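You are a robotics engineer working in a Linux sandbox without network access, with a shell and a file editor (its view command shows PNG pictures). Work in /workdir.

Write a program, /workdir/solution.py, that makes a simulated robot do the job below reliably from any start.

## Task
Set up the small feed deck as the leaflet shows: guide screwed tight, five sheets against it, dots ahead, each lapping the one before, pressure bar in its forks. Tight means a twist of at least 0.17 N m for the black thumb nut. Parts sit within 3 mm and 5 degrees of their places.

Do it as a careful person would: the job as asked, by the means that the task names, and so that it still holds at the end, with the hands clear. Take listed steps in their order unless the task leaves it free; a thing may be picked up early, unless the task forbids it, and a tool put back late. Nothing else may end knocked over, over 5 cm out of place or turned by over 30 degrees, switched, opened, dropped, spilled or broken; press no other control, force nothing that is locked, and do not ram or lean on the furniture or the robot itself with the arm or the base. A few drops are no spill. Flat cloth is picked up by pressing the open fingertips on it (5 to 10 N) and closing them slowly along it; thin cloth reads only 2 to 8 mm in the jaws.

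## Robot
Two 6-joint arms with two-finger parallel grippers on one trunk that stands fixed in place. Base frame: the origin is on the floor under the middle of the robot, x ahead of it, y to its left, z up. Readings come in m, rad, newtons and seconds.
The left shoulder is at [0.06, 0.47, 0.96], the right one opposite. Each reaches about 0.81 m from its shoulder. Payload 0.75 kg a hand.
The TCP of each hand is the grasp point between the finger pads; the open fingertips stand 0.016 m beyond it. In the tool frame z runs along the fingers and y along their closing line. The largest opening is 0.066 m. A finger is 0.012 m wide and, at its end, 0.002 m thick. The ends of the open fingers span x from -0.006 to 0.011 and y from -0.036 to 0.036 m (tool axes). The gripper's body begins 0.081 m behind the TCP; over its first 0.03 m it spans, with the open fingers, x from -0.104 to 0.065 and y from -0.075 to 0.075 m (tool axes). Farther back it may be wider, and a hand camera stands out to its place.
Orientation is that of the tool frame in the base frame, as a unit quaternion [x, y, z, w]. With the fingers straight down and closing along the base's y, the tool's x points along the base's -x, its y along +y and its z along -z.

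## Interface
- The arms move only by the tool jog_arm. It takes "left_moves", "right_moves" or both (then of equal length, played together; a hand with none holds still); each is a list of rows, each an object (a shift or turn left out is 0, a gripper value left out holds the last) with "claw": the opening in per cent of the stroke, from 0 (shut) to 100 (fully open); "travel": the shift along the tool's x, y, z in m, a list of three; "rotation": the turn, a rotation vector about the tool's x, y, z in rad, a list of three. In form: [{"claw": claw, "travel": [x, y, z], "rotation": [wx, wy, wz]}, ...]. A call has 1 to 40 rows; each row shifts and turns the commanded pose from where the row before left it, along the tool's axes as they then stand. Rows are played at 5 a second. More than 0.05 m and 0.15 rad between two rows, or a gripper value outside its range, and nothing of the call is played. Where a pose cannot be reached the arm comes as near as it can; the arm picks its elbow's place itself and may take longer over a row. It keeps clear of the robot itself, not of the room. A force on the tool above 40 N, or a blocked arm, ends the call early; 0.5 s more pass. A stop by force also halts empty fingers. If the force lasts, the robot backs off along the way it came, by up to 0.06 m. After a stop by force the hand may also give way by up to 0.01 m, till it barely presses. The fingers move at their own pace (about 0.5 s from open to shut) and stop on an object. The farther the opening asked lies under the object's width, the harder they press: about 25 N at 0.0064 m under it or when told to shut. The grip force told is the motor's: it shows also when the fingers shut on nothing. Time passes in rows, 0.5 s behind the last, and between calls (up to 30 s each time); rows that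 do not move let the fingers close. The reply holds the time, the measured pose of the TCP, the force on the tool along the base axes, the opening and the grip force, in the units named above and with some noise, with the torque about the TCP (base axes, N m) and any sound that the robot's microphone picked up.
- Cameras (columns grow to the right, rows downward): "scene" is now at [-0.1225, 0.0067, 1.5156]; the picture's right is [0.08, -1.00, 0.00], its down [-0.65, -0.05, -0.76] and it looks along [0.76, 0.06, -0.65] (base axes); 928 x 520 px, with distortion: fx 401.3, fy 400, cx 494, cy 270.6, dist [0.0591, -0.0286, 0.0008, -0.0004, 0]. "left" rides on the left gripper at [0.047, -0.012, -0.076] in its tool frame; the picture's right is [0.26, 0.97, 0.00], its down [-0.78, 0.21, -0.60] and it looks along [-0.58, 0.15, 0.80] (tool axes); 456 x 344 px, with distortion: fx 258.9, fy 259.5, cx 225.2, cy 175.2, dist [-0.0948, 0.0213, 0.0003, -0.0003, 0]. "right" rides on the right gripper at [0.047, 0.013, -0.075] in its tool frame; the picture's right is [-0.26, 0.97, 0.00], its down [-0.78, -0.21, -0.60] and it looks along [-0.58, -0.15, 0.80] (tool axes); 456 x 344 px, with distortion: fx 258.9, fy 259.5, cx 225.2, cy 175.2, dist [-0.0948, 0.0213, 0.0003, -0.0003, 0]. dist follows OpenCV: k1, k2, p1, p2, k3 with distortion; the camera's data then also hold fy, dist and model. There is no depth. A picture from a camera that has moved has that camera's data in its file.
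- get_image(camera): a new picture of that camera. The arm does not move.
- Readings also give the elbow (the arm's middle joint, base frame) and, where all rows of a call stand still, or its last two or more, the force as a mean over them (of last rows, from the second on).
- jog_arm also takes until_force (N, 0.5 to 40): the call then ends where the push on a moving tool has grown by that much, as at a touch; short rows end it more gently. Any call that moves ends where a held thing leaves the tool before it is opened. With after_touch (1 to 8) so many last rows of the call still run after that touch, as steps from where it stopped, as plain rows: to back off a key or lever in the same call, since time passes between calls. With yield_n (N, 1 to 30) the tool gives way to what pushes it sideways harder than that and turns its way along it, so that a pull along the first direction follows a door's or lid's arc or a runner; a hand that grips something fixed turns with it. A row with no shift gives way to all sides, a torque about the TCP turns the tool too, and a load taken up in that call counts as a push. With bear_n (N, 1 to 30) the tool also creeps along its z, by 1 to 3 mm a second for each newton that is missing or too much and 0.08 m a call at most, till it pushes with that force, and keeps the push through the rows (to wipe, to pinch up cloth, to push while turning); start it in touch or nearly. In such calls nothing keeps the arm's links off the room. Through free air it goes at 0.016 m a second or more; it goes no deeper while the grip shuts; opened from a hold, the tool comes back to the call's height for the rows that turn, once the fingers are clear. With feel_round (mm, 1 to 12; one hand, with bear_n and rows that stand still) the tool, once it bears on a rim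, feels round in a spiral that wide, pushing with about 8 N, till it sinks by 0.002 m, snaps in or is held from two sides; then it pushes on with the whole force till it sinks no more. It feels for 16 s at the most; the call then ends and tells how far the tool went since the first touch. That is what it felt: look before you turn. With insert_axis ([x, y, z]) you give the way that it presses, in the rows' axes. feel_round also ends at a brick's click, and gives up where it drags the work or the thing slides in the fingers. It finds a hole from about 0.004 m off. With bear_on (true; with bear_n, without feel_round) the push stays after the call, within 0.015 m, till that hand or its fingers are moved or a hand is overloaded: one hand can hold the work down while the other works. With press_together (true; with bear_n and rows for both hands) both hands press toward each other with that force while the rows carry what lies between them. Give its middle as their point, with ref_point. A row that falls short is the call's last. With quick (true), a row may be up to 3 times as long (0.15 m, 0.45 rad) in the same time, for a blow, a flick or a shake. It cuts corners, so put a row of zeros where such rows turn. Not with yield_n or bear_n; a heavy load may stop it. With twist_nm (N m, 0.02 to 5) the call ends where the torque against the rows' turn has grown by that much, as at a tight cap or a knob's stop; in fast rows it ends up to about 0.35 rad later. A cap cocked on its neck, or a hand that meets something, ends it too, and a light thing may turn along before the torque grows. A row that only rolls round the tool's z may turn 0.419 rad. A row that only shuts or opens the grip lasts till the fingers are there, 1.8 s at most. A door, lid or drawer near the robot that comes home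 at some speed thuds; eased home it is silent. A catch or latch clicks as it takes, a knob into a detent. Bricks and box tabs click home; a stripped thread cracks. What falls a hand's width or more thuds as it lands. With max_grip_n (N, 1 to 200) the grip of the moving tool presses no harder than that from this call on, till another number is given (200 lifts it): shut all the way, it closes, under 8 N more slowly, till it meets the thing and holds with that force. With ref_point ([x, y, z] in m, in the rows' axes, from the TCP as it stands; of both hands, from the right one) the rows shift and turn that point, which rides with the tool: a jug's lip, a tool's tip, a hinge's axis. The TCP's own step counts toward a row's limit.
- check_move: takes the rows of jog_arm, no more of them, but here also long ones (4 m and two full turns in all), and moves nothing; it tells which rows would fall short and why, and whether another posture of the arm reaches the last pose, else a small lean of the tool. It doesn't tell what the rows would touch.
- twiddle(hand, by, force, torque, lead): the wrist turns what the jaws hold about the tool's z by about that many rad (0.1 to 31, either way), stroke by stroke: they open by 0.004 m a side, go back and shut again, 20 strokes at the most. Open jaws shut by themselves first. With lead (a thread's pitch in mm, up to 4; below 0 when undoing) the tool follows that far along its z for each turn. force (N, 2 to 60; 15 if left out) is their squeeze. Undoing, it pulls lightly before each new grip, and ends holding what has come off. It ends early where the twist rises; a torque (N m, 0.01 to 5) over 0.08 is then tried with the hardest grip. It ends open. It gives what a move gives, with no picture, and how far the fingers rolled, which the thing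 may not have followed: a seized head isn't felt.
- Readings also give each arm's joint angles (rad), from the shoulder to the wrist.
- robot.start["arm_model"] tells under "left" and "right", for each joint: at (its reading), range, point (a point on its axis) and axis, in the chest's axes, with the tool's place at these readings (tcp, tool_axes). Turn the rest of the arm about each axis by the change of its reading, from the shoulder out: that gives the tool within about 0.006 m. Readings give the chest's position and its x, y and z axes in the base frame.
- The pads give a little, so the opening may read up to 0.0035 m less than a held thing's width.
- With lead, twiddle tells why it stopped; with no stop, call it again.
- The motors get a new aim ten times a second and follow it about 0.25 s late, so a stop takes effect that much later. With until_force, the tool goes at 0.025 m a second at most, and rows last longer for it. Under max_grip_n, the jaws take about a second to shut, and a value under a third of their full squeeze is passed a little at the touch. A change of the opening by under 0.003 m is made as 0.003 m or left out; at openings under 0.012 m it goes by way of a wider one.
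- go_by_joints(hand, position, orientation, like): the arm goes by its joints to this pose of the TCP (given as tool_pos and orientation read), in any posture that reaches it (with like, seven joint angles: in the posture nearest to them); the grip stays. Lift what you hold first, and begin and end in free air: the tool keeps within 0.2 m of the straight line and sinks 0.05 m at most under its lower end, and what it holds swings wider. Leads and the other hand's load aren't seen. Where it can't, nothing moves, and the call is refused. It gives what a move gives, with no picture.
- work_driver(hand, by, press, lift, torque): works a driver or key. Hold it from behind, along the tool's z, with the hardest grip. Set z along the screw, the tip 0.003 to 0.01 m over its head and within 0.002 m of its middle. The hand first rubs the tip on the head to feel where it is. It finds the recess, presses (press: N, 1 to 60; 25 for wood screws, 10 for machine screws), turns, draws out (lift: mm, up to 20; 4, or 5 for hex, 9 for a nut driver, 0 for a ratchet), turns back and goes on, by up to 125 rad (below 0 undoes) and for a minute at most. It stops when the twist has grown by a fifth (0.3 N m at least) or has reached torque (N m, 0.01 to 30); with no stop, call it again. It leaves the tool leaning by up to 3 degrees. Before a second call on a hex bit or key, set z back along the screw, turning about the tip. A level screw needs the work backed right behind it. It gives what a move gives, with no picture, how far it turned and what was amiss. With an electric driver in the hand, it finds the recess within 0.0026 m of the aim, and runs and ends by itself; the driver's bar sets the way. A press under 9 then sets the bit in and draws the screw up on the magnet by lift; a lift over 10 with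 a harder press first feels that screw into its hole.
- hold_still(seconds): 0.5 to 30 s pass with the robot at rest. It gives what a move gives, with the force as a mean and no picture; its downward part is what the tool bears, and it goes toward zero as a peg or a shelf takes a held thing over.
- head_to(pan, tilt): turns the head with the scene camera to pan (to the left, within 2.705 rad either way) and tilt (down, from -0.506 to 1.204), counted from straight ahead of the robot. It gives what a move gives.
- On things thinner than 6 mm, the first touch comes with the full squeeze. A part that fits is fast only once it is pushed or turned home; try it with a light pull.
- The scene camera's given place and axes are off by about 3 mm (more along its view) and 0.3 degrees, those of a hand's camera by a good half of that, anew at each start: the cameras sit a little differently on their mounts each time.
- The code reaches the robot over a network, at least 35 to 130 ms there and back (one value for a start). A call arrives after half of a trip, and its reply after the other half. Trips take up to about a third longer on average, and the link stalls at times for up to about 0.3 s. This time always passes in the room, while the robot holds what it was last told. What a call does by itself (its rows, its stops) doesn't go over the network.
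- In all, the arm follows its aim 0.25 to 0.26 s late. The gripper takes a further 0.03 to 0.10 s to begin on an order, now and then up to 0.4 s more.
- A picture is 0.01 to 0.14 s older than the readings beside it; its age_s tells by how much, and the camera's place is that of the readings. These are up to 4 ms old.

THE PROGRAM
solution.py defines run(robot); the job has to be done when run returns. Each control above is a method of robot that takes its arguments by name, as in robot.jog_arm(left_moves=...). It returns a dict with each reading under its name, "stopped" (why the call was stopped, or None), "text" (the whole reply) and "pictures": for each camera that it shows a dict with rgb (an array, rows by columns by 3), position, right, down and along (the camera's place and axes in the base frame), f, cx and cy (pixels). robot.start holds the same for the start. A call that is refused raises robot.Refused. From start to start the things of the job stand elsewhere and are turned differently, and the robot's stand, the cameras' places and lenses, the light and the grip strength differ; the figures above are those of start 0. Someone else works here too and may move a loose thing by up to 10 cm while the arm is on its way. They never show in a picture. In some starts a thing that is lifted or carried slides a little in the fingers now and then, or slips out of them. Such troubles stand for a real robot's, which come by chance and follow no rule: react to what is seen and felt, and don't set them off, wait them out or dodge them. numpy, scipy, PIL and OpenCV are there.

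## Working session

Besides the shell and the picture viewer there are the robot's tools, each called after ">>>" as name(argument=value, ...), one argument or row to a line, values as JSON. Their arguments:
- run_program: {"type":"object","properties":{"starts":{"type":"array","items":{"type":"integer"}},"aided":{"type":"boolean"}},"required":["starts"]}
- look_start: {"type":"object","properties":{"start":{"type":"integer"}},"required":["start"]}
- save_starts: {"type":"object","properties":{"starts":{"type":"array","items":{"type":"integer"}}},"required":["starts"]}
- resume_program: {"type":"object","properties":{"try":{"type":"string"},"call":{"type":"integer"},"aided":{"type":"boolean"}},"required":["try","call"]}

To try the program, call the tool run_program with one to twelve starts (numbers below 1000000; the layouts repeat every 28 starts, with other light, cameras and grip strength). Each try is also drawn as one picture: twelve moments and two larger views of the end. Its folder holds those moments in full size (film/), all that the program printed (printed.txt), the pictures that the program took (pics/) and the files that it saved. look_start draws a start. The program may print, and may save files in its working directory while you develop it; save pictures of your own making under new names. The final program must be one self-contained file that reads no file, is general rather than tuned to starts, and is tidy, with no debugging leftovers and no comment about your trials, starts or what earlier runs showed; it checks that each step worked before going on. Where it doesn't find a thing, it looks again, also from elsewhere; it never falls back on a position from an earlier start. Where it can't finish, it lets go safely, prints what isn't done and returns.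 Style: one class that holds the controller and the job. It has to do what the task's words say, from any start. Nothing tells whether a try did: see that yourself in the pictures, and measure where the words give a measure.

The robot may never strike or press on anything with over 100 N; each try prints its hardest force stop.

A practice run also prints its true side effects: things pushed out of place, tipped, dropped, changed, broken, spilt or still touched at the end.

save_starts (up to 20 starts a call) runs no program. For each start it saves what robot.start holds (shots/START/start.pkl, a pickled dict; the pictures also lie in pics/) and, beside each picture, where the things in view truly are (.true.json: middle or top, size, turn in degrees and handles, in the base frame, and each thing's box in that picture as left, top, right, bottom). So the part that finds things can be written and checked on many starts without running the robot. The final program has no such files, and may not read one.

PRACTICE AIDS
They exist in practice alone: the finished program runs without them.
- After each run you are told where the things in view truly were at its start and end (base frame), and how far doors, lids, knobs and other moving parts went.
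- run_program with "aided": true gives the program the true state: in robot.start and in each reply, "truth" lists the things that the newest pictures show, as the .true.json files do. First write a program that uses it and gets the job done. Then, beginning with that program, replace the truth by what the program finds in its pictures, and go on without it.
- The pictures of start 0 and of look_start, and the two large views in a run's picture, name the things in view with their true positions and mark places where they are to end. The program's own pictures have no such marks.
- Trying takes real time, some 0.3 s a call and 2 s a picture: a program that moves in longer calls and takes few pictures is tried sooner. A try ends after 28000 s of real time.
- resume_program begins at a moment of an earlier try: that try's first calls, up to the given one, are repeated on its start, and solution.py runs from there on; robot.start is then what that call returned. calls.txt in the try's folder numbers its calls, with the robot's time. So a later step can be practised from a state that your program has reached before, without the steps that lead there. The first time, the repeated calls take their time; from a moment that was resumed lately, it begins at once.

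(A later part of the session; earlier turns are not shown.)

```bash
cd /workdir && cat job2.py
```

```text
    # ------------------------------------------------------------ finding the parts

    def shown_edges(self, part, view):
        """Points on those edges of the deck and the other parts that a picture truly shows."""
        edges = expected_edges(view, [(DECK, self.deck)] + self.bodies(part)[1:], [(BOARD, self.deck)], 2 * MM)
        if len(edges.points) == 0:
            return edges.points
        offsets, sureness = find_edges(view, edges, 2)
        return edges.points[(sureness > 0.5) & (np.abs(offsets) < 1.2)]

    def fit_part(self, part, view, pose, spread, reaches, shown=np.zeros((0, 3))):
        """The pose near a given one at which a part fits a picture best, and how well.

        It must not stand steeply, its ends must show too, and the shown edges of other things must not lie behind it.
        """
        fit = fit_edges(view, [(part.solids, pose)], self.obstacles(part), pose[:3, 3], spread, reaches, 2 * MM)
        pose = nudged(pose, fit.step, pose[:3, 3])
        found = SimpleNamespace(pose=without_roll(part.solids, pose), share=0.0, score=0.0)
        if fit.count >= 20 and found.pose[2, 2] > 0.9:
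            crosswise = fit.good[np.abs(fit.edges.tangents @ pose[:3, 0]) < 0.7]
            behind = max(screened([(part.solids, found.pose)], view.pose[:3, 3], shown).sum() - 0.15 * len(fit.good), 0)
            found.share = min(fit.count / (len(fit.good) + behind), (crosswise.sum() + 6) / (len(crosswise) + 6) + 0.2)
            found.score = fit.count - 0.3 * (len(fit.good) - fit.count) - behind
        return found

    def let_down(self, part, pose):
        """How a part would lie on the things under it at the place and heading of a pose."""
        axes, below = about('z', yaw_of(pose)), [(DECK, self.deck)] + self.bodies(part)
        underside, weight = underside_of(part.solids), outline_of(part.solids, 5 * MM).mean(0)
        for _ in range(2):
            offsets = underside @ axes.T
            tops = tops_under(below, np.r_[pose[:2, 3], self.ground()] + offsets)
            height, *slopes = linprog([1, *(axes @ weight)[:2]], -np.c_[np.ones(len(offsets)), offsets[:, :2]],
                                      offsets[:, 2] - tops, bounds=[(None, None), (-0.6, 0.6), (-0.6, 0.6)]).x
            axes = turn(np.arctan([slopes[1], -slopes[0], 0])) @ axes
            if np.hypot(*slopes) < 0.15:
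                break
        return without_roll(part.solids, frame([*pose[:2, 3], height], axes))

    def resting(self, part, pose, view):
        """How a part that a picture shows at this pose would lie on the things under it."""
        sight = pose[:3, 3] - view.pose[:3, 3]
        for _ in range(2):
            rest = self.let_down(part, pose)
            pose = frame(pose[:3, 3] + sight * (rest[2, 3] - pose[2, 3]) / sight[2], rest[:3, :3])
        return pose

    def spot(self, part, view, guesses, least):
        """Takes the pose of a part from the best of some guesses, the first by preference, if a picture bears it out.

        Poses that look much the same are tried too; of these, one that is like the last known pose counts for more.
        Gives the score of the fit, or 0.
        """
        mates = [other.pose[:3, 3] for other in self.parts
                 if other is not part and other.kind.name == part.kind.name and not other.lost]
        guesses = [guess for guess in guesses if all(np.linalg.norm(guess[:3, 3] - mate) > 8 * MM for mate in mates)]
        if not guesses:
            return 0
        near, shown = is_near(view, guesses[0]), self.shown_edges(part, view)
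        usual = spread_of(4, 0.5, 0.3, 1) if part.kind.round else spread_of(4, 2, 2 if near else 0.7, 3)

        def fit_from(pose):
            spread = usual if is_level(pose) else spread_of(4, 2, 5, 3)
            return self.fit_part(part, view, pose, spread, (7, 5, 3, 2, 2) if near else (3, 2.5, 2, 2), shown)

        def worth(fit):
            step = np.ones(6) if part.pose is None else gap(part.pose, fit.pose)
            like = 1 + 0.08 * (abs(step[5]) < 1) + 0.08 * (np.linalg.norm(step[:2]) < 0.025)
            return fit.score * fit.share ** 2 * like

        fits = [fit_from(guess) for guess in guesses]
        best = max(fits, key=lambda fit: (fit.share >= least, fit.score * (1.05 if fit is fits[0] else 1)))
        for _ in range(3 if part.kind.twins and part.solids is part.kind.solids else 0):
            twin = max((fit_from(best.pose @ twin) for twin in part.kind.twins), key=worth)
            if worth(twin) <= worth(best) or twin.share < part.kind.shows + CLEARLY:
                break
            best = twin
        rest = self.resting(part, best.pose, view)
        if abs(rest[2, 3] - best.pose[2, 3]) < 4 * MM:
            rested = self.fit_part(part, view, rest, spread_of(3, 0.3, 0.3, 2), (4, 3, 2, 2), shown)
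            best = rested if rested.share > best.share - 0.05 else best
        if best.share < least:
            return 0
        part.pose, part.lost = best.pose, False
        return best.score

    def make_out_nut(self, part, view, guesses):
        """Tells by the best fit near some guesses whether a nut stands upright, on its head or on its rim."""
        if part.kind.name != 'nut':
            return False
        fits = [(0, KINDS.nut, part.pose)]
        for kind in (KINDS.nut, KINDS.upturned, KINDS.tipped):
            part.kind, part.solids, poses = kind, kind.solids, list(guesses)
            for rest in [self.resting(part, guess, view) for guess in guesses]:
                for yaw in np.radians([0] if kind.round else range(0, 360, 30)):
                    poses += likeliest(search_level(view, kind.solids, rest, self.obstacles(part), (0.015, 0.015), [yaw]), 1)
            fits.append((self.spot(part, view, poses, 0.72 if is_fallen(kind) else kind.shows + 0.08), kind, part.pose))
        score, part.kind, part.pose = max(fits, key=lambda fit: fit[0])
        part.solids = part.kind.solids
        return score > 0

    def recognise(self, part, view):
        """Whether a picture from a hand shows a part about where it is thought to lie; notes where exactly."""
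        found = search_level(view, part.solids, part.pose, self.obstacles(part), (0.015, 0.015),
                             np.radians([0] if part.kind.round else (0, -3, 3)))
        part.lost = not self.spot(part, view, [part.pose] + likeliest(found, 1), part.kind.shows)
        return not part.lost

    def scan(self, part, view, middle, span, yaws):
        """Guesses for a part that lies on the bare board within a span of a point, turned by one of these degrees."""
        pose = self.deck @ part.kind.lying
        pose[:2, 3] = middle[:2]
        taken = [(DECK_BLOCK, self.deck)] + self.scenery() + self.bodies(part)[1:] + part.decoys
        yaws = np.radians([0] if part.kind.round else yaws)
        return likeliest(search_level(view, part.solids, pose, [(BOARD, self.deck)], span, yaws, taken), 4)

    def toss(self, part, view, last, level, yaw):
        """Guesses for a part that fell about this far (m and rad) from a pose or from the trail that led there."""
        found = []
        for x, y, angle in self.chance.normal(size=(300 if part.kind.round else 1000, 3)) * (level, level, yaw):
            step = np.r_[(x, y) + self.chance.random() * part.trail, 0, 0, 0, angle]
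            pose = self.let_down(part, nudged(last, step, last[:3, 3]))
            found += search_level(view, part.solids, pose, self.obstacles(part), (0.01, 0.01), [0],
                                  self.scenery() + part.decoys, 4.5 if is_near(view, last) else 1.5)
        return likeliest(found, 8)

    def outlooks(self, part):
        """Pictures that may show a lost part, with guesses for it: first round where it last was, then all over."""
        head, last, turns = self.overview(), part.pose, np.arange(-44, 45, 4)
        if last is not None:
            point, known = np.r_[last[:2, 3] + part.trail / 2, self.ground() + 0.02], [last, part.goal]
            turns = turns + np.degrees(yaw_of(inverse(self.deck) @ last))
            for near in (False, True):
                view = self.observe(point, 0.16) if near else head
                yield view, (known + self.scan(part, view, point, (0.12, 0.12), turns)
                             + self.toss(part, view, last, 0.03, 0.2))
            yield head, self.toss(part, head, last, 0.07, 0.6)
        yield head, self.scan(part, head, self.deck[:3, 3], WHOLE_BOARD, (0, -4, 4))
        for point in [carry(self.deck, [x, y, 0]) for y in (-0.24, 0.24, -0.36) for x in (-0.09, 0.1)]:
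            view = self.observe(point, 0.16)
            yield view, self.scan(part, view, point, (0.12, 0.12), turns)
        yield head, self.scan(part, head, self.deck[:3, 3], WHOLE_BOARD, np.arange(-88, 89, 5))

    def lies_open(self, part, view):
        """Whether other things leave most of a part in view; a few edges that peep out prove nothing."""
        outline = carry(shifted(part.pose, 2 * MM * UP), outline_of(part.solids, 5 * MM))
        return screened(self.obstacles(part), view.pose[:3, 3], outline).mean() < 0.4

    def search(self, part):
        """Looks for a lost part from the head and from the hands, and makes sure of it from near.

        One that turns out not to have moved is elusive: the hand over it cannot be relied on to see it.
        """
        kind, last = getattr(KINDS, part.kind.name), part.pose
        part.kind, part.solids, part.decoys = kind, kind.solids, []
        for view, guesses in self.outlooks(part):
            rested = [self.resting(part, guess, view) for guess in guesses]
            if self.spot(part, view, guesses + rested, kind.shows + 0.08) or self.make_out_nut(part, view, guesses):
                seen = part.pose
                for swing in (0, 0.5):
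                    part.pose, part.lost = last, True
                    view = self.observe(seen[:3, 3], swing=swing)
                    part.pose = seen
                    self.make_out_nut(part, view, [seen])
                    if self.recognise(part, view) and self.lies_open(part, view):
                        part.elusive = last is not None and np.linalg.norm(gap(last, part.pose)[:3]) < 5 * MM
                        part.trail = np.zeros(2)
                        return
                part.kind, part.solids, part.pose, part.lost = kind, kind.solids, last, True
                part.decoys.append((NUT, shifted(seen, -7 * MM * UP)))
        raise RuntimeError('the %s was not found' % kind.name)

    def survey(self):
        """Finds the deck and what parts the head can see, and calibrates both hands."""
        self.deck, self.parts, self.stands = None, [], []
        view = self.find_deck()
        for kind, count in ((KINDS.sheet, 5), (KINDS.bar, 1), (KINDS.guide, 1), (KINDS.nut, 2)):
            for _ in range(count):
                part = SimpleNamespace(kind=kind, solids=kind.solids, pose=None, home=None, goal=None, task=None,
                                       lost=True, elusive=False, placed=False, landmark=False, turns=0.0,
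                                       trail=np.zeros(2), decoys=[], bad_grips=[], slides=[])
                self.parts.append(part)
                guesses = self.scan(part, view, self.deck[:3, 3], WHOLE_BOARD, (0, -4, 4))
                self.spot(part, view, guesses, kind.shows + CLEARLY)
        self.stands = [(STAND, frame([*part.pose[:2, 3], self.ground()], self.deck[:3, :3]))
                       for part in self.parts if part.kind is KINDS.sheet and not part.lost]
        for arm in self.arms:
            self.calibrate(arm)

    def lies_at(self, part, place):
        """Looks, from up to three sides, whether a part that is thought to be near a place lies within its limits.

        One that was seen there before, or has been tried often, is given a little more room; and one picture alone
        is not believed when it shows the former far off.
        """
        miss = gap(place, part.pose)
        turned = np.linalg.norm(miss[3:5 if part.kind.round else 6])
        if np.linalg.norm(miss[:3]) > 0.013 or turned > 0.2 or is_fallen(part.kind):
            return False
        misses, excess, room = [], np.inf, min(1 + 0.2 * part.placed + 0.06 * self.setbacks, 1.35)
        part.solids, part.pose = part.kind.fitted, place
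        for swing in (0, 0.5, -0.5):
            part.lost = False
            if not self.recognise(part, self.observe(part.pose[:3, 3], swing=swing)):
                continue
            if part.placed and swing == 0 and misfit(part.kind, part.pose, place) > 2:
                part.pose = place
                continue
            misses.append(gap(place, part.pose))
            part.pose = nudged(place, np.mean(misses, 0), place[:3, 3])
            excess = misfit(part.kind, part.pose, place) / room
            if excess < 1 or excess > 2.5 or len(misses) > 1:
                break
        part.lost, part.placed = not misses, excess < 1
        part.solids = part.kind.fitted if part.placed else part.kind.solids
        if part.lost:
            raise RuntimeError('the %s is not to be seen at its place' % part.kind.name)
        return part.placed

    def confirm(self, part, place):
        part.pose = place
        if not self.lies_at(part, place):
            raise RuntimeError('the %s does not lie at its place' % part.kind.name)

    # ------------------------------------------------------------ planning

    def clear(self, tool, opening, part, pose):
        """Whether the hand keeps off all things, with the part at this pose."""
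        points, margins = hand_points(opening)
        itself = [] if any(arm.held is part for arm in self.arms) else [(part.solids, pose)]
        return bool(np.all(distances(self.obstacles(part) + itself, carry(tool, points)) > margins))

    def cheapest(self, arm, part, grip, poses, opening):
        """Of some poses of a part, each with its cost, the best at which an arm can hold it by a grip."""
        priced = [(cost + strain(arm, pose @ grip), pose) for cost, pose in poses]
        for cost, pose in sorted(priced, key=lambda pair: pair[0]):
            if cost < np.inf and self.clear(pose @ grip, opening, part, pose):
                return cost, pose
        return np.inf, None

    def plan_move(self, part, pose, place, kind=None):
        """The best arm and grip that take a part, as it is or as another kind, from a pose to a place."""
        kind, best = kind or part.kind, SimpleNamespace(cost=np.inf)
        starts = [(cost, pose @ way) for cost, way in kind.ways]
        ends = [(cost, place @ way) for cost, way in kind.releases]
        for cost, grip in sorted(kind.grips, key=lambda pair: pair[0]):
            cost += sum(2.0 for bad in part.bad_grips if np.linalg.norm(gap(bad, grip)[:3]) < 5 * MM)
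            for arm in self.arms:
                if cost >= best.cost:
                    break
                first, start = self.cheapest(arm, part, grip, starts, kind.opening)
< truncated lines 253-263 >
...en nut goes to a stage on which it can be stood up from its rim.
        """
        fallen = is_fallen(part.kind)
        best = SimpleNamespace(cost=np.inf) if fallen else self.plan_move(part, part.pose, place)
        if part.kind is KINDS.guide and not is_level(part.pose):
            best.cost += 3 * STAGING_COST
        for stage in [self.deck @ stage for stage in part.kind.stages]:
            outline = carry(stage, outline_of(part.solids, 10 * MM))
            if best.cost > STAGING_COST and distances(self.bodies(part)[1:], outline).min() > 4 * MM:
                first = self.plan_move(part, part.pose, stage)
                first.cost += STAGING_COST
                onward = (stage @ KINDS.tipped.lying, stage, KINDS.tipped) if fallen else (stage, place)
                first.cost += self.plan_move(part, *onward).cost if first.cost < best.cost else 0
                if first.cost < best.cost:
                    best, first.staged = first, True
        return best

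    def part_of(self, task):
        return next((part for part in self.parts if part.task == task), None)

    def part_for(self, task, kind, place):
        """The part for a task, found if lost. Till one is on the deck, it is the spare one easiest to bring there."""
        part = self.part_of(task)
        if part and part.lost:
            self.search(part)
        if not (part and self.on_deck(part)):
            spare = [part for part in self.parts if part.kind.name == kind.name and part.task in (None, task)]
            chosen = spare[0]
            if len(spare) > 1:
                chosen = min(spare, key=lambda part: 1e6 if part.lost else self.plan(part, place).cost)
            for part in spare:
                part.task = task if part is chosen else None
        part = self.part_of(task)
        part.goal = place
        if part.lost:
            self.search(part)
        return part

    # ------------------------------------------------------------ picking up and putting down

    def set_opening(self, arm, opening, **options):
        return self.play(arm, [opening], **options)

    def grasp(self, arm, kind, press=0.0):
        """Shuts the fingers on a part, pressed down by so much; else the command is eased, so that the hand stays."""
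        if press > 0:
            self.steer(arm, [joints_to(arm, shifted(arm.tool, -press * UP))])
            self.set_opening(arm, kind.shut, max_grip_n=kind.force)
        else:
            self.steer(arm, [joints_for(arm.side, arm.read), kind.shut], max_grip_n=kind.force)
        return self.holds(arm, kind)

    def vantage(self, tool, part):
        """A pose above a grip from which the hand's camera sees what it grips."""
        pose = shifted(tool, 0.05 * (UP - 0.8 * tool[:3, 2] * [1, 1, 0]))
        free = self.clear(shifted(pose, -0.01 * UP), FULL_OPENING, part, part.pose)
        return pose if free else shifted(tool, 0.05 * UP)

    def let_go(self, arm, opening):
        """Opens the fingers, draws them up and opens them all the way."""
        arm.held = None
        self.set_opening(arm, opening)
        free = shifted(arm.tool, 0.02 * way_out(arm.tool))
        above = shifted(free, 0.03 * UP)
        self.follow(arm, between(arm.tool, free, 0.007) + between(free, above, 0.012) + [FULL_OPENING])

    def come_down(self, arm, part, grip, opening, watch=True):
        """Takes the empty hand, with this opening, down to its pose at a part; it watches that the part stays there."""
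        for height, pace in ((18, 0.02), (3, 0.007)):
            above = shifted(part.pose @ grip, height * MM * way_out(part.pose @ grip))
            self.follow(arm, [opening] + between(arm.tool, above, pace))
            if height > 10:
                self.settle(arm, above, 1.5, 3, 1.5, tries=4)
            if watch:
                spread = spread_of(1.5, 0.3 if part.kind.round else 1.5, 0.3, 0.7)
                found = self.fit_part(part, self.look(arm), part.pose, spread, (5, 3, 2, 2))
                if found.share > part.kind.shows - 0.1:
                    part.pose = found.pose
                elif not part.elusive:
                    part.lost = True
                    raise RuntimeError('the %s is no longer under the hand' % part.kind.name)
        self.reach(arm, part.pose @ grip, 1.0, 0.8, 1.0)

    def pick(self, part, plan):
        """Looks at a part from just above, grips and lifts it; gives False where it lies too far off for the plan."""
        arm, kind, way = plan.arm, part.kind, inverse(part.pose) @ plan.start
        grip = way @ plan.grip
        self.travel(arm, self.vantage(part.pose @ grip, part))
        view = self.look(arm)
        self.locate_hand(arm, view)
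        part.lost = not (self.recognise(part, view) or part.elusive)
        if part.lost:
            raise RuntimeError('the %s is not where it should be' % kind.name)
        if misfit(kind, part.pose @ way, plan.start) > 2.5:
            return False
        part.bad_grips.append(plan.grip)
        self.come_down(arm, part, grip, kind.opening)
        spare = carry(inverse(part.pose) @ arm.tool, hand_points(kind.opening)[0])[:, 2].min()
        part.elusive = False
        if not self.grasp(arm, kind, spare + 1.2 * MM if kind is KINDS.sheet and spare > 0 else 0.0):
            part.lost = True
            raise RuntimeError('the %s was not between the fingers' % kind.name)
        part.bad_grips.pop()
        part.home = part.pose if part.home is None else part.home
        part.pose, part.placed = part.pose @ way, False
        arm.held, arm.grip, arm.origin = part, inverse(part.pose) @ arm.tool, (part.pose, arm.tool)
        self.go(arm, shifted(arm.tool, 0.025 * UP), 0.008)
        arm.grip_width = arm.width
        return True

    def check_hold(self, arm):
        """Finds where the held part now sits in the fingers, and where the hand truly is."""
        part, view = arm.held, self.look(arm)
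        self.locate_hand(arm, view)
        axes, pivot = np.kron(np.eye(2), part.pose[:3, :3]), carry(arm.tool, PAD)
        play, slide = (axes @ np.diag((np.array(sizes) * np.repeat([MM, np.pi / 180], 3)) ** 2) @ axes.T
                       for sizes in (part.kind.play, np.maximum(part.kind.play, (5, 0, 5, 0, 8, 0))))
        usual, slid = (fit_edges(view, [(part.solids, part.pose)], self.obstacles(part), pivot, spread, reaches, 2 * MM)
                       for spread, reaches in ((play, (6, 4, 3, 2, 2)), (slide, (22, 16, 12, 8, 5, 3, 2, 2))))
        fit = slid if slid.share > usual.share + 0.15 and slid.count > max(usual.count, 60) else usual
        if fit.count >= 15:
            part.pose = nudged(part.pose, fit.step, pivot)
            arm.grip = inverse(part.pose) @ arm.tool

    def allow_for_slide(self, plan):
        """Chooses anew how to put the held part down, if it no longer sits in the fingers as planned."""
        arm, part, slide = plan.arm, plan.arm.held, gap(plan.grip, plan.arm.grip)
        size = max(np.linalg.norm(slide[:3]) / MM, np.degrees(np.linalg.norm(slide[3:])))
        if size > 2:
            ends = [(cost, plan.place @ way) for cost, way in part.kind.releases]
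            cost, end = self.cheapest(arm, part, arm.grip, ends, part.kind.release)
            if cost < np.inf:
                plan.end, plan.grip = end, arm.grip
                self.travel(arm, shifted(end @ arm.grip, 0.032 * UP))
            elif size > 5:
                raise RuntimeError('the %s sits askew in the fingers' % part.kind.name)

    @staticmethod
    def pried(arm, limit):
        """Whether the fingers stand farther apart than after the grip, by over this limit (mm)."""
        return arm.width > arm.grip_width + limit * MM

    def lower(self, arm, place, heights, level=0.8, yaw=0.5, prying=0.7):
        """Takes the held part down through these heights (mm) over a place; tells whether nothing held it up.

        A part that is held up stops the hand, or pries the fingers apart by more than prying (mm).
        """
        lead = arm.lead
        for height in heights:
            target = shifted(place @ arm.grip, height * MM * UP)
            for limits in ((level, 1.0, yaw), (3, 3, 2)):
                self.settle(arm, target, *limits, tries=2)
                short = np.linalg.norm(np.minimum(gap(arm.tool, target)[:3], (1, 1, 0))) > 4.5 * MM
                if not short:
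                    break
            if short or self.pried(arm, prying):
                arm.lead = lead
                self.steer(arm, [joints_for(arm.side, arm.read)])
                return False
        return True

    def insert(self, arm, place, heights, *limits):
        if not self.lower(arm, place, heights, *limits):
            raise RuntimeError('the %s is held up on its way down' % arm.held.kind.name)

    def put_down(self, arm, pose):
        """Lowers the held part to a pose, or till it meets what is under it, and lets go."""
        part = arm.held
        self.lower(arm, pose, (18, 12, 7, 3, 0.5), 1.2, 1.0)
        self.let_go(arm, part.kind.release)

    def set_tips(self, part, poses, way):
        """Takes the shut fingertips to the best of some priced poses from which they can go this way with a part.

        Gives the arm and the pose, or None for both.
        """
        options = [(cost + strain(arm, pose) + strain(arm, shifted(pose, way)), arm, pose)
                   for cost, pose in poses for arm in self.arms]
        for cost, arm, pose in sorted(options, key=lambda option: option[0]):
            if cost < np.inf and all(self.clear(shifted(pose, share * way), 0.0, part, shifted(part.pose, share * way))
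                                     for share in (0, 0.25, 0.5, 0.75, 1)):
                self.travel(arm, self.vantage(pose, part))
                self.locate_hand(arm, self.look(arm))
                self.come_down(arm, part, inverse(part.pose) @ pose, 0.0, watch=False)
                return arm, pose
        return None, None

    @staticmethod
    def tips_behind(part, way):
        """Priced poses of the shut fingertips just off the edge by which a part is pushed this way."""
        line, poses = frame(part.pose[:3, 3], about('z', np.arctan2(way[1], way[0]))), []
        outline = carry(inverse(line) @ part.pose, outline_of(part.solids, MM))
        for aside in (0, 0.018, -0.018):
            points = outline[np.abs(outline[:, 1] - aside) < 3 * MM]
            if len(points):
                rear = points[:, 0].min()
                edge = np.array([rear - PUSH_GAP, aside, points[points[:, 0] < rear + 1.5 * MM, 2].max()])
                for cost, tip in PUSH_TIPS:
                    low = carry(tip, SHUT_TIPS)
                    low = low[low[:, 2] < 0]
                    front = low[:, 0].max(), low[low[:, 0] > low[:, 0].max() - 0.5 * MM, 1].mean(), 0
                    poses.append((cost + 150 * abs(aside), line @ shifted(tip, edge - front)))
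        return poses

    def shove(self, part, way):
        """Pushes a part by a level shift, with the shut fingertips at its edge; tells whether a hand got there."""
        length = np.linalg.norm(way) + PUSH_GAP + PUSH_SLACK
        arm, start = self.set_tips(part, self.tips_behind(part, way), length * unit(way))
        if arm:
            for gone in np.r_[np.arange(length - 6 * MM, 3 * MM, -6 * MM)[::-1], length - 2.5 * MM, length - MM]:
                self.settle(arm, shifted(start, gone * unit(way)), 1.0, 0.8, 2, tries=3)
            self.settle(arm, shifted(start, length * unit(way)), 0.6, 1.2, 2, tries=2)
            self.go(arm, shifted(arm.tool, -3 * MM * unit(way)))
            self.let_go(arm, 0.0)
            part.pose = self.let_down(part, shifted(part.pose, way))
        return bool(arm)

    def drag(self, part, way):
        """Drags a part by a level shift under the shut fingertips; tells whether a hand got there."""
        top = frame([*part.pose[:2, 3], tops_under([(part.solids, part.pose)], part.pose[None, :3, 3])[0]])
        arm = self.set_tips(part, [(cost, top @ tip) for cost, tip in DRAG_TIPS], way + 0.01 * unit(way))[0]
        if arm:
            path = [arm.aim] * 8 + between(arm.aim, shifted(arm.aim, way + 0.01 * unit(way)), 0.003)
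            self.play(arm, path, bear_n=4, insert_axis=(-UP @ arm.tool[:3, :3]).tolist())
            self.forget_aim(arm)
            self.let_go(arm, 0.0)
            part.pose = self.let_down(part, shifted(part.pose, way))
        return bool(arm)

    def slides(self, part, start):
        """Poses to which a part can be slid without climbing or meeting another part, the nearer ones first."""
        outline, others = outline_of(part.solids, 5 * MM), self.bodies(part)[1 + len(self.stands):]

        def room(pose):
            return min(distances(others, carry(pose, outline)).min(), 6 * MM)

        headings = yaw_of(start) + np.radians([0, 90, 180, 270, 45, 135, 225, 315])
        ways = [(start, about('z', heading) @ [5 * MM, 0, 0]) for heading in headings]
        for count in range(1, 17):
            moves = [(pose, self.let_down(part, shifted(pose, step)), step) for pose, step in ways]
            ways = [(new, step) for old, new, step in moves
                    if new[2, 3] < old[2, 3] + 2.5 * MM and room(new) > room(old) - MM]
            if count % 4 == 0:
                yield from (pose for pose, _ in ways)

    def work_free(self, part, place):
        """Slides a part that no hand can grip to where one can; never twice the same way.

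        On the deck it has to be pushed, since the belts hold it faster than fingertips on its top do.
        """
        start = self.let_down(part, part.pose)
        for end in list(self.slides(part, start)):
            part.pose, way = end, gap(start, end)[:3] * [1, 1, 0]
            untried = all(np.linalg.norm(gap(end, old)[:2]) > 0.012 for old in part.slides)
            useful, part.pose = untried and self.plan(part, place).cost < np.inf, start
            if useful and (self.shove(part, way) or not self.on_deck(part) and self.drag(part, way)):
                part.slides.append(end)
                return

    def fetch(self, part, place):
        """Gets a part into the hand that can fit it, and holds it over its place."""
        for _ in range(8):
            plan = self.plan(part, place)
            if plan.cost == np.inf:
                self.work_free(part, place)
                part.lost = True
                raise RuntimeError('no hand can take the %s to its place' % part.kind.name)
            if not self.pick(part, plan):
                continue
            self.travel(plan.arm, shifted(plan.end @ plan.arm.grip, 0.032 * UP))
            self.check_hold(plan.arm)
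            self.allow_for_slide(plan)
            if not plan.staged:
                return plan
            self.put_down(plan.arm, plan.end)
            part.pose = plan.place
            if is_fallen(part.kind):
                self.search(part)
        raise RuntimeError('the %s could not be passed on' % part.kind.name)
```

```bash
cd /workdir && cat job3.py && sed -n 250,266p job2.py
```

```text
    # ------------------------------------------------------------ the guide

    def fit_guide(self):
        """Stirs the guide on the tops of the studs till both holes take them, and lowers it onto the bed."""
        place = self.deck @ GUIDE_PLACE
        guide = self.part_for('guide', KINDS.guide, place)
        if not self.lies_at(guide, place):
            arm = self.fetch(guide, place).arm
            aim = place @ pose_at((0, 0, 2, -2)[self.setbacks % 4], 0, 0)
            self.insert(arm, aim, (26, 23, 20.5, 18), 0.8, 0.4, 1.5)
            for height, radius in ((16, 2.0), (14.5, 3.0), (13, 3.5)):
                self.stir(arm, radius * MM, 0.012)
                self.insert(arm, aim, [height], 1.5, 0.8, 2.0)
            self.insert(arm, place, [10], 2.0, 1.0)
            if not self.lower(arm, place, (7, 4, 0.5), 2.0, 1.0) and self.pried(arm, 0.7):
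                raise RuntimeError('the guide is jammed on the studs')
            self.let_go(arm, guide.kind.release)
            self.confirm(guide, place)
        guide.pose = place

    # ------------------------------------------------------------ the nuts

    def on_thread(self, stud, turns):
        """The pose of a nut that has made so many turns on a stud."""
        return self.deck @ pose_at(*stud, BED + PLATE + max(THREAD - turns, 0))

    def set_nut(self, stud):
        """Puts a nut on the tip of a stud, where it drops onto the start of the thread."""
        top, start = self.deck @ pose_at(*stud, STUD_TOP), self.on_thread(stud, 0)
        nut = self.part_for(stud, KINDS.nut, start)
        nut.turns = 0.0
        if self.lies_at(nut, start):
            return
        plan = self.fetch(nut, top)
        arm = plan.arm

        def sunk():
            return (top[2, 3] - nut.pose[2, 3]) / MM

        for _ in range(4):
            self.go(arm, shifted(plan.end @ arm.grip, 0.012 * UP), 0.01)
            self.check_hold(arm)
            self.insert(arm, plan.end, (9, 6, 3), 0.6, 3)
            self.steer(arm, [joints_to(arm, shifted(arm.tool, -depth * MM * UP)) for depth in (3, 6, 9)])
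            if sunk() < 4:
                down = (-UP @ arm.tool[:3, :3]).tolist()
                self.play(arm, [arm.aim] * 5, bear_n=5, feel_round=4, insert_axis=down)
                self.forget_aim(arm)
            if sunk() >= 4:
                break
        else:
            raise RuntimeError('the nut did not find its stud')
        self.let_go(arm, nut.kind.release)
        self.confirm(nut, start)

    def plan_strokes(self, nut):
        """The arm and the grip that turn a nut farthest at a stroke, and the headings between which they do."""
        pace = np.radians(3)
        best, headings = SimpleNamespace(cost=np.inf), np.arange(-70, 71) * pace
        for arm in self.arms:
            outward = nut.pose[:3, 3] - shoulder_of(arm.side)
            middle = np.argmin(np.abs(headings - np.arctan2(outward[1], outward[0]) + yaw_of(nut.pose)))
            for pitch, floor in STROKE_GRIPS:
                grip, ends = grip_at(-2 if pitch == 0 else 0, 0, floor, 0, pitch), []
                for way in (1, -1):
                    count = 0
                    for heading in headings[middle::way][:42 if pitch == 0 else 23]:
                        tool = nut.pose @ frame(axes=about('z', heading)) @ grip
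                        if strain(arm, tool) == np.inf or not self.clear(tool, nut.kind.release, nut, nut.pose):
                            break
                        count += 1
                    ends.append(headings[middle] + way * pace * (count - 1))
                cost = 230 / (ends[0] - ends[1]) + 2 * pitch + 20 * floor if ends[0] > ends[1] + 0.4 else np.inf
                if cost < best.cost:
                    best = SimpleNamespace(cost=cost, arm=arm, grip=grip, first=ends[0], last=ends[1])
        return best

    def swing(self, nut, plan, heading):
        """The tool's poses on its way round a nut to a heading."""
        now = self.heading_on(nut, plan)
        return [nut.pose @ frame(axes=about('z', angle)) @ plan.grip
                for angle in np.linspace(now, heading, int(abs(heading - now) / 0.13) + 2)[1:]]

    @staticmethod
    def heading_on(nut, plan):
        middle = (plan.first + plan.last) / 2
        return middle + yaw_of(frame(axes=about('z', -middle)) @ inverse(nut.pose) @ plan.arm.tool @ inverse(plan.grip))

    def take_nut(self, nut, plan, heading):
        """Opens the fingers, swings them round a nut to a heading and grips it there."""
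        for _ in range(3):
            poses = self.swing(nut, plan, heading)
            self.follow(plan.arm, [nut.kind.release] + poses)
            self.reach(plan.arm, poses[-1], 1.6, 1.6, 4)
            if self.grasp(plan.arm, nut.kind):
                return
        nut.lost = True
        raise RuntimeError('the nut was not between the fingers')

    def stroke(self, nut, plan, angle, **options):
        """Turns the gripped nut clockwise by up to this angle; gives the twist at the end, or None after a stop."""
        start = self.heading_on(nut, plan)
        poses = self.swing(nut, plan, max(start - angle, plan.last))
        reply = self.steer(plan.arm, [joints_to(plan.arm, pose) for pose in poses], **options)[0]
        if reply['stopped'] and 'torque' not in reply['stopped']:
            raise RuntimeError('the turning of the nut was stopped: ' + reply['stopped'])
        nut.turns += (start - self.heading_on(nut, plan)) / (2 * np.pi)
        return None if reply['stopped'] else reply[plan.arm.name + '_wrist_torque'][2]

    def tighten(self, nut, plan):
        """Grips a snug nut anew and turns it on in small steps; gives the hardest twist that two readings agree on."""
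        self.take_nut(nut, plan, min(max(self.heading_on(nut, plan), plan.last + 0.7), plan.first))
        twists = [0.0]
        for _ in range(8):
            twists = sorted(twists + [self.stroke(nut, plan, 0.06) or 0.0])[-2:]
            if twists[0] > AMPLE:
                break
        return np.mean(twists)

    def screw_nut(self, stud):
        """Runs a nut down stroke by stroke till it is snug, and then twists it tight."""
        seat = self.on_thread(stud, THREAD)
        nut = self.part_for(stud, KINDS.nut, self.on_thread(stud, self.part_of(stud).turns))
        if np.linalg.norm(gap(nut.pose, seat)[:2]) > 8 * MM:
            self.set_nut(stud)
            nut = self.part_of(stud)
        nut.pose = seat
        plan = self.plan_strokes(nut)
        if plan.cost == np.inf:
            raise RuntimeError('no hand can turn the nut')
        nut.pose = self.on_thread(stud, min(nut.turns, THREAD - 1))
        arm, grip = plan.arm, frame(axes=about('z', plan.first)) @ plan.grip
        self.travel(arm, self.vantage(nut.pose @ grip, nut))
        self.locate_hand(arm, self.look(arm))
        self.come_down(arm, nut, grip, nut.kind.release, watch=False)
        friction, twist, limit = [0.08], 0.0, max(nut.turns + 0.7, THREAD + 1.7)
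        while twist < TIGHT or nut.turns < THREAD - 1:
            if nut.turns > limit:
                raise RuntimeError('the nut does not come tight')
            nut.pose = self.on_thread(stud, min(nut.turns, THREAD - 1))
            idle = None
            if twist < SNUG:
                self.take_nut(nut, plan, plan.first)
                idle = self.stroke(nut, plan, 2 * np.pi, twist_nm=SNUG)
            if idle is None or nut.turns > THREAD - 0.1:
                twist = self.tighten(nut, plan) - np.median(friction)
            elif nut.turns < THREAD - 1:
                friction.append(idle)
        self.let_go(arm, nut.kind.release)
        self.confirm(nut, seat)
        nut.pose, nut.landmark = seat, True

    # ------------------------------------------------------------ the sheets and the bar

    def sheet_place(self, number):
        """Against the guide, with the tail at a red mark and the front edge on the sheet before."""
        lap = np.degrees(np.arcsin(SHEET_THICKNESS / SHEET_STEP)) if number else 0.0
        return self.deck @ pose_at(TAILS[number] + SHEET_HALF_WIDTH, SHEET_Y, BELT, -90) @ raised_ways([0], [lap])[0][1]

    def mending_ways(self, sheet, place):
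        """Shifts that would mend a sheet which lies near its place: up to the wall, then ahead or back.

        One that is propped up by its front edge is drawn back farther; none is pushed into the tail of another.
        """
        miss = gap(sheet.pose, place)
        (short, aside), propped = miss[:3] @ self.deck[:3, :2], np.linalg.norm(miss[3:5]) > 0.06
        room = 2 * MM if propped else 8 * MM if sheet.task else 0.05
        if not -0.03 < short < room or abs(aside) > 0.03 or abs(miss[5]) > 0.17 or abs(sheet.pose[2, 0]) > 0.04:
            return []
        ways = [max(aside + 1.2 * MM, 2 * MM) * self.deck[:3, 1]] if aside > 1.6 * MM or abs(miss[5]) > 0.045 else []
        return ways + [(short - 4 * MM * propped) * self.deck[:3, 0]] * bool(propped or abs(short) > 1.2 * MM)

    def nudge(self, sheet, place):
        """Pushes a sheet toward its place, with a look after each push; tells whether there was any to make."""
        pushes = 0
        while pushes < 4 and any(self.shove(sheet, way) for way in self.mending_ways(sheet, place)):
            pushes += 1
            if not self.recognise(sheet, self.observe(sheet.pose[:3, 3])):
                raise RuntimeError('the sheet is not where it was pushed')
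        return pushes > 0

    def lay_sheet(self, sheet, place):
        """Lowers a sheet beside the guide, moves it up to the wall and lets go."""
        plan = self.fetch(sheet, place)
        arm, aside = plan.arm, shifted(plan.end, -2 * MM * self.deck[:3, 1])
        self.insert(arm, aside, (20, 12, 6), 1.2, 0.8, 2)
        self.check_hold(arm)
        self.insert(arm, aside, [1.5], 1.0, 0.6, 2)
        self.reach(arm, shifted(plan.end, 0.7 * MM * self.deck[:3, 1]) @ arm.grip, (0.6, 1.0), 1.4, 0.6)
        self.let_go(arm, sheet.kind.release)

    def fit_bar(self, bar, place):
        """Lowers the pressure bar into both forks."""
        plan = self.fetch(bar, place)
        self.insert(plan.arm, plan.end, (26, 20), 0.8, 0.3)
        self.check_hold(plan.arm)
        self.insert(plan.arm, plan.end, (17, 14), 0.7, 0.3)
        self.insert(plan.arm, plan.end, (10, 6, 3), 1.2, 0.5)
        self.settle(plan.arm, shifted(plan.end, MM * UP) @ plan.arm.grip, (1.5, 0.6), 1.5, 0.6, tries=5)
        self.let_go(plan.arm, bar.kind.release)

    def put_aside(self, part):
        """Takes a part off the deck, back to where it first lay or to a stage on the board."""
        if part.lost:
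            self.search(part)
        places = [part.home] + [self.deck @ stage for stage in part.kind.stages if stage[2, 3] < BED * MM]
        place = min(places, key=lambda place: self.plan_move(part, part.pose, place).cost)
        plan = self.fetch(part, place)
        self.put_down(plan.arm, plan.end)
        part.pose = place

    def lay(self, layer):
        """Sees to it that a sheet, or last the bar, lies at its place. What is in its way is taken off first."""
        kind = KINDS.sheet if layer < len(TAILS) else KINDS.bar
        place = self.sheet_place(layer) if kind is KINDS.sheet else self.deck @ BAR_PLACE
        part = self.part_for(layer, kind, place)
        if self.lies_at(part, place):
            return
        for other in map(self.part_of, range(len(TAILS), layer, -1)):
            if other and self.on_deck(other):
                self.put_aside(other)
        if kind is KINDS.bar:
            self.fit_bar(part, place)
        elif self.setbacks % 3 == 2 or not self.nudge(part, place):
            self.lay_sheet(part, place)
        self.confirm(part, place)

    def stack(self, count, check=False):
        """Lays what is missing of so many layers; after a setback, or when asked to, it looks them all over again."""
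        for layer in range(count):
            if not (self.part_of(layer) and self.part_of(layer).placed):
                self.lay(layer)
        for layer in range(count if check or self.setbacks else 0):
            self.lay(layer)

    # ------------------------------------------------------------ the whole job

    def free_hands(self):
        """Puts back what a hand still holds, draws the hands up and opens them."""
        for arm in self.arms:
            if arm.held:
                pose, tool = arm.origin
                self.go(arm, shifted(arm.tool, 0.03 * UP), 0.01)
                self.travel(arm, shifted(tool, 0.03 * UP))
                arm.grip = inverse(pose) @ tool
                self.put_down(arm, shifted(pose, 2 * MM * UP))
            elif arm.tool[2, 3] < self.ground() + 0.1:
                self.let_go(arm, min(arm.width + 0.016, FULL_OPENING))
            elif arm.width < FULL_OPENING - 3 * MM:
                self.set_opening(arm, FULL_OPENING)

    def attempt(self, step, *arguments):
        """Tries a step till it works; after a setback it first frees the hands and looks at the deck anew."""
        reasons = []
        while len(reasons) < ATTEMPTS and all(reasons.count(reason) < REPEATS for reason in reasons):
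            self.setbacks = len(reasons)
            try:
                if self.setbacks:
                    self.free_hands()
                    self.find_deck()
                step(*arguments)
                return True
            except (RuntimeError, self.robot.Refused) as setback:
                print('Setback: %s.' % setback)
                reasons.append(str(setback))
        return False

    def steps(self):
        steps = [('finding the deck and the parts', self.survey), ('the guide on its studs', self.fit_guide)]
        for name, stud in zip(('far', 'near'), STUDS):
            steps.append(('the %s nut on its stud' % name, self.set_nut, stud))
            steps.append(('the %s nut tight' % name, self.screw_nut, stud))
        layers = ['sheet %d' % (number + 1) for number in range(len(TAILS))] + ['the pressure bar in its forks']
        steps += [(name, self.stack, number + 1) for number, name in enumerate(layers)]
        return steps + [('the last check of the sheets and the bar', self.stack, len(layers), True)]

    def withdraw(self):
        self.free_hands()
        for arm in self.arms:
            if not arm.parked:
                self.park(arm)

    def run(self):
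        steps = self.steps()
        while steps and self.attempt(*steps[0][1:]):
            steps.pop(0)
        self.attempt(self.withdraw)
        print('Not done: %s.' % ', '.join(step[0] for step in steps) if steps else 'The feed deck is set up.')
                if cost >= best.cost:
                    break
                first, start = self.cheapest(arm, part, grip, starts, kind.opening)
                if cost + first < best.cost:
                    second, end = self.cheapest(arm, part, grip, ends, kind.release)
                    if cost + first + second < best.cost:
                        best = SimpleNamespace(cost=cost + first + second, arm=arm, grip=grip, start=start, end=end,
                                               place=place, staged=False)
        return best

    def plan(self, part, place):
        """The first move on a part's way to its place: straight there, or to a stage where it is gripped anew.

        A fallen nut goes to a stage on which it can be stood up from its rim.
        """
        fallen = is_fallen(part.kind)
        best = SimpleNamespace(cost=np.inf) if fallen else self.plan_move(part, part.pose, place)
```

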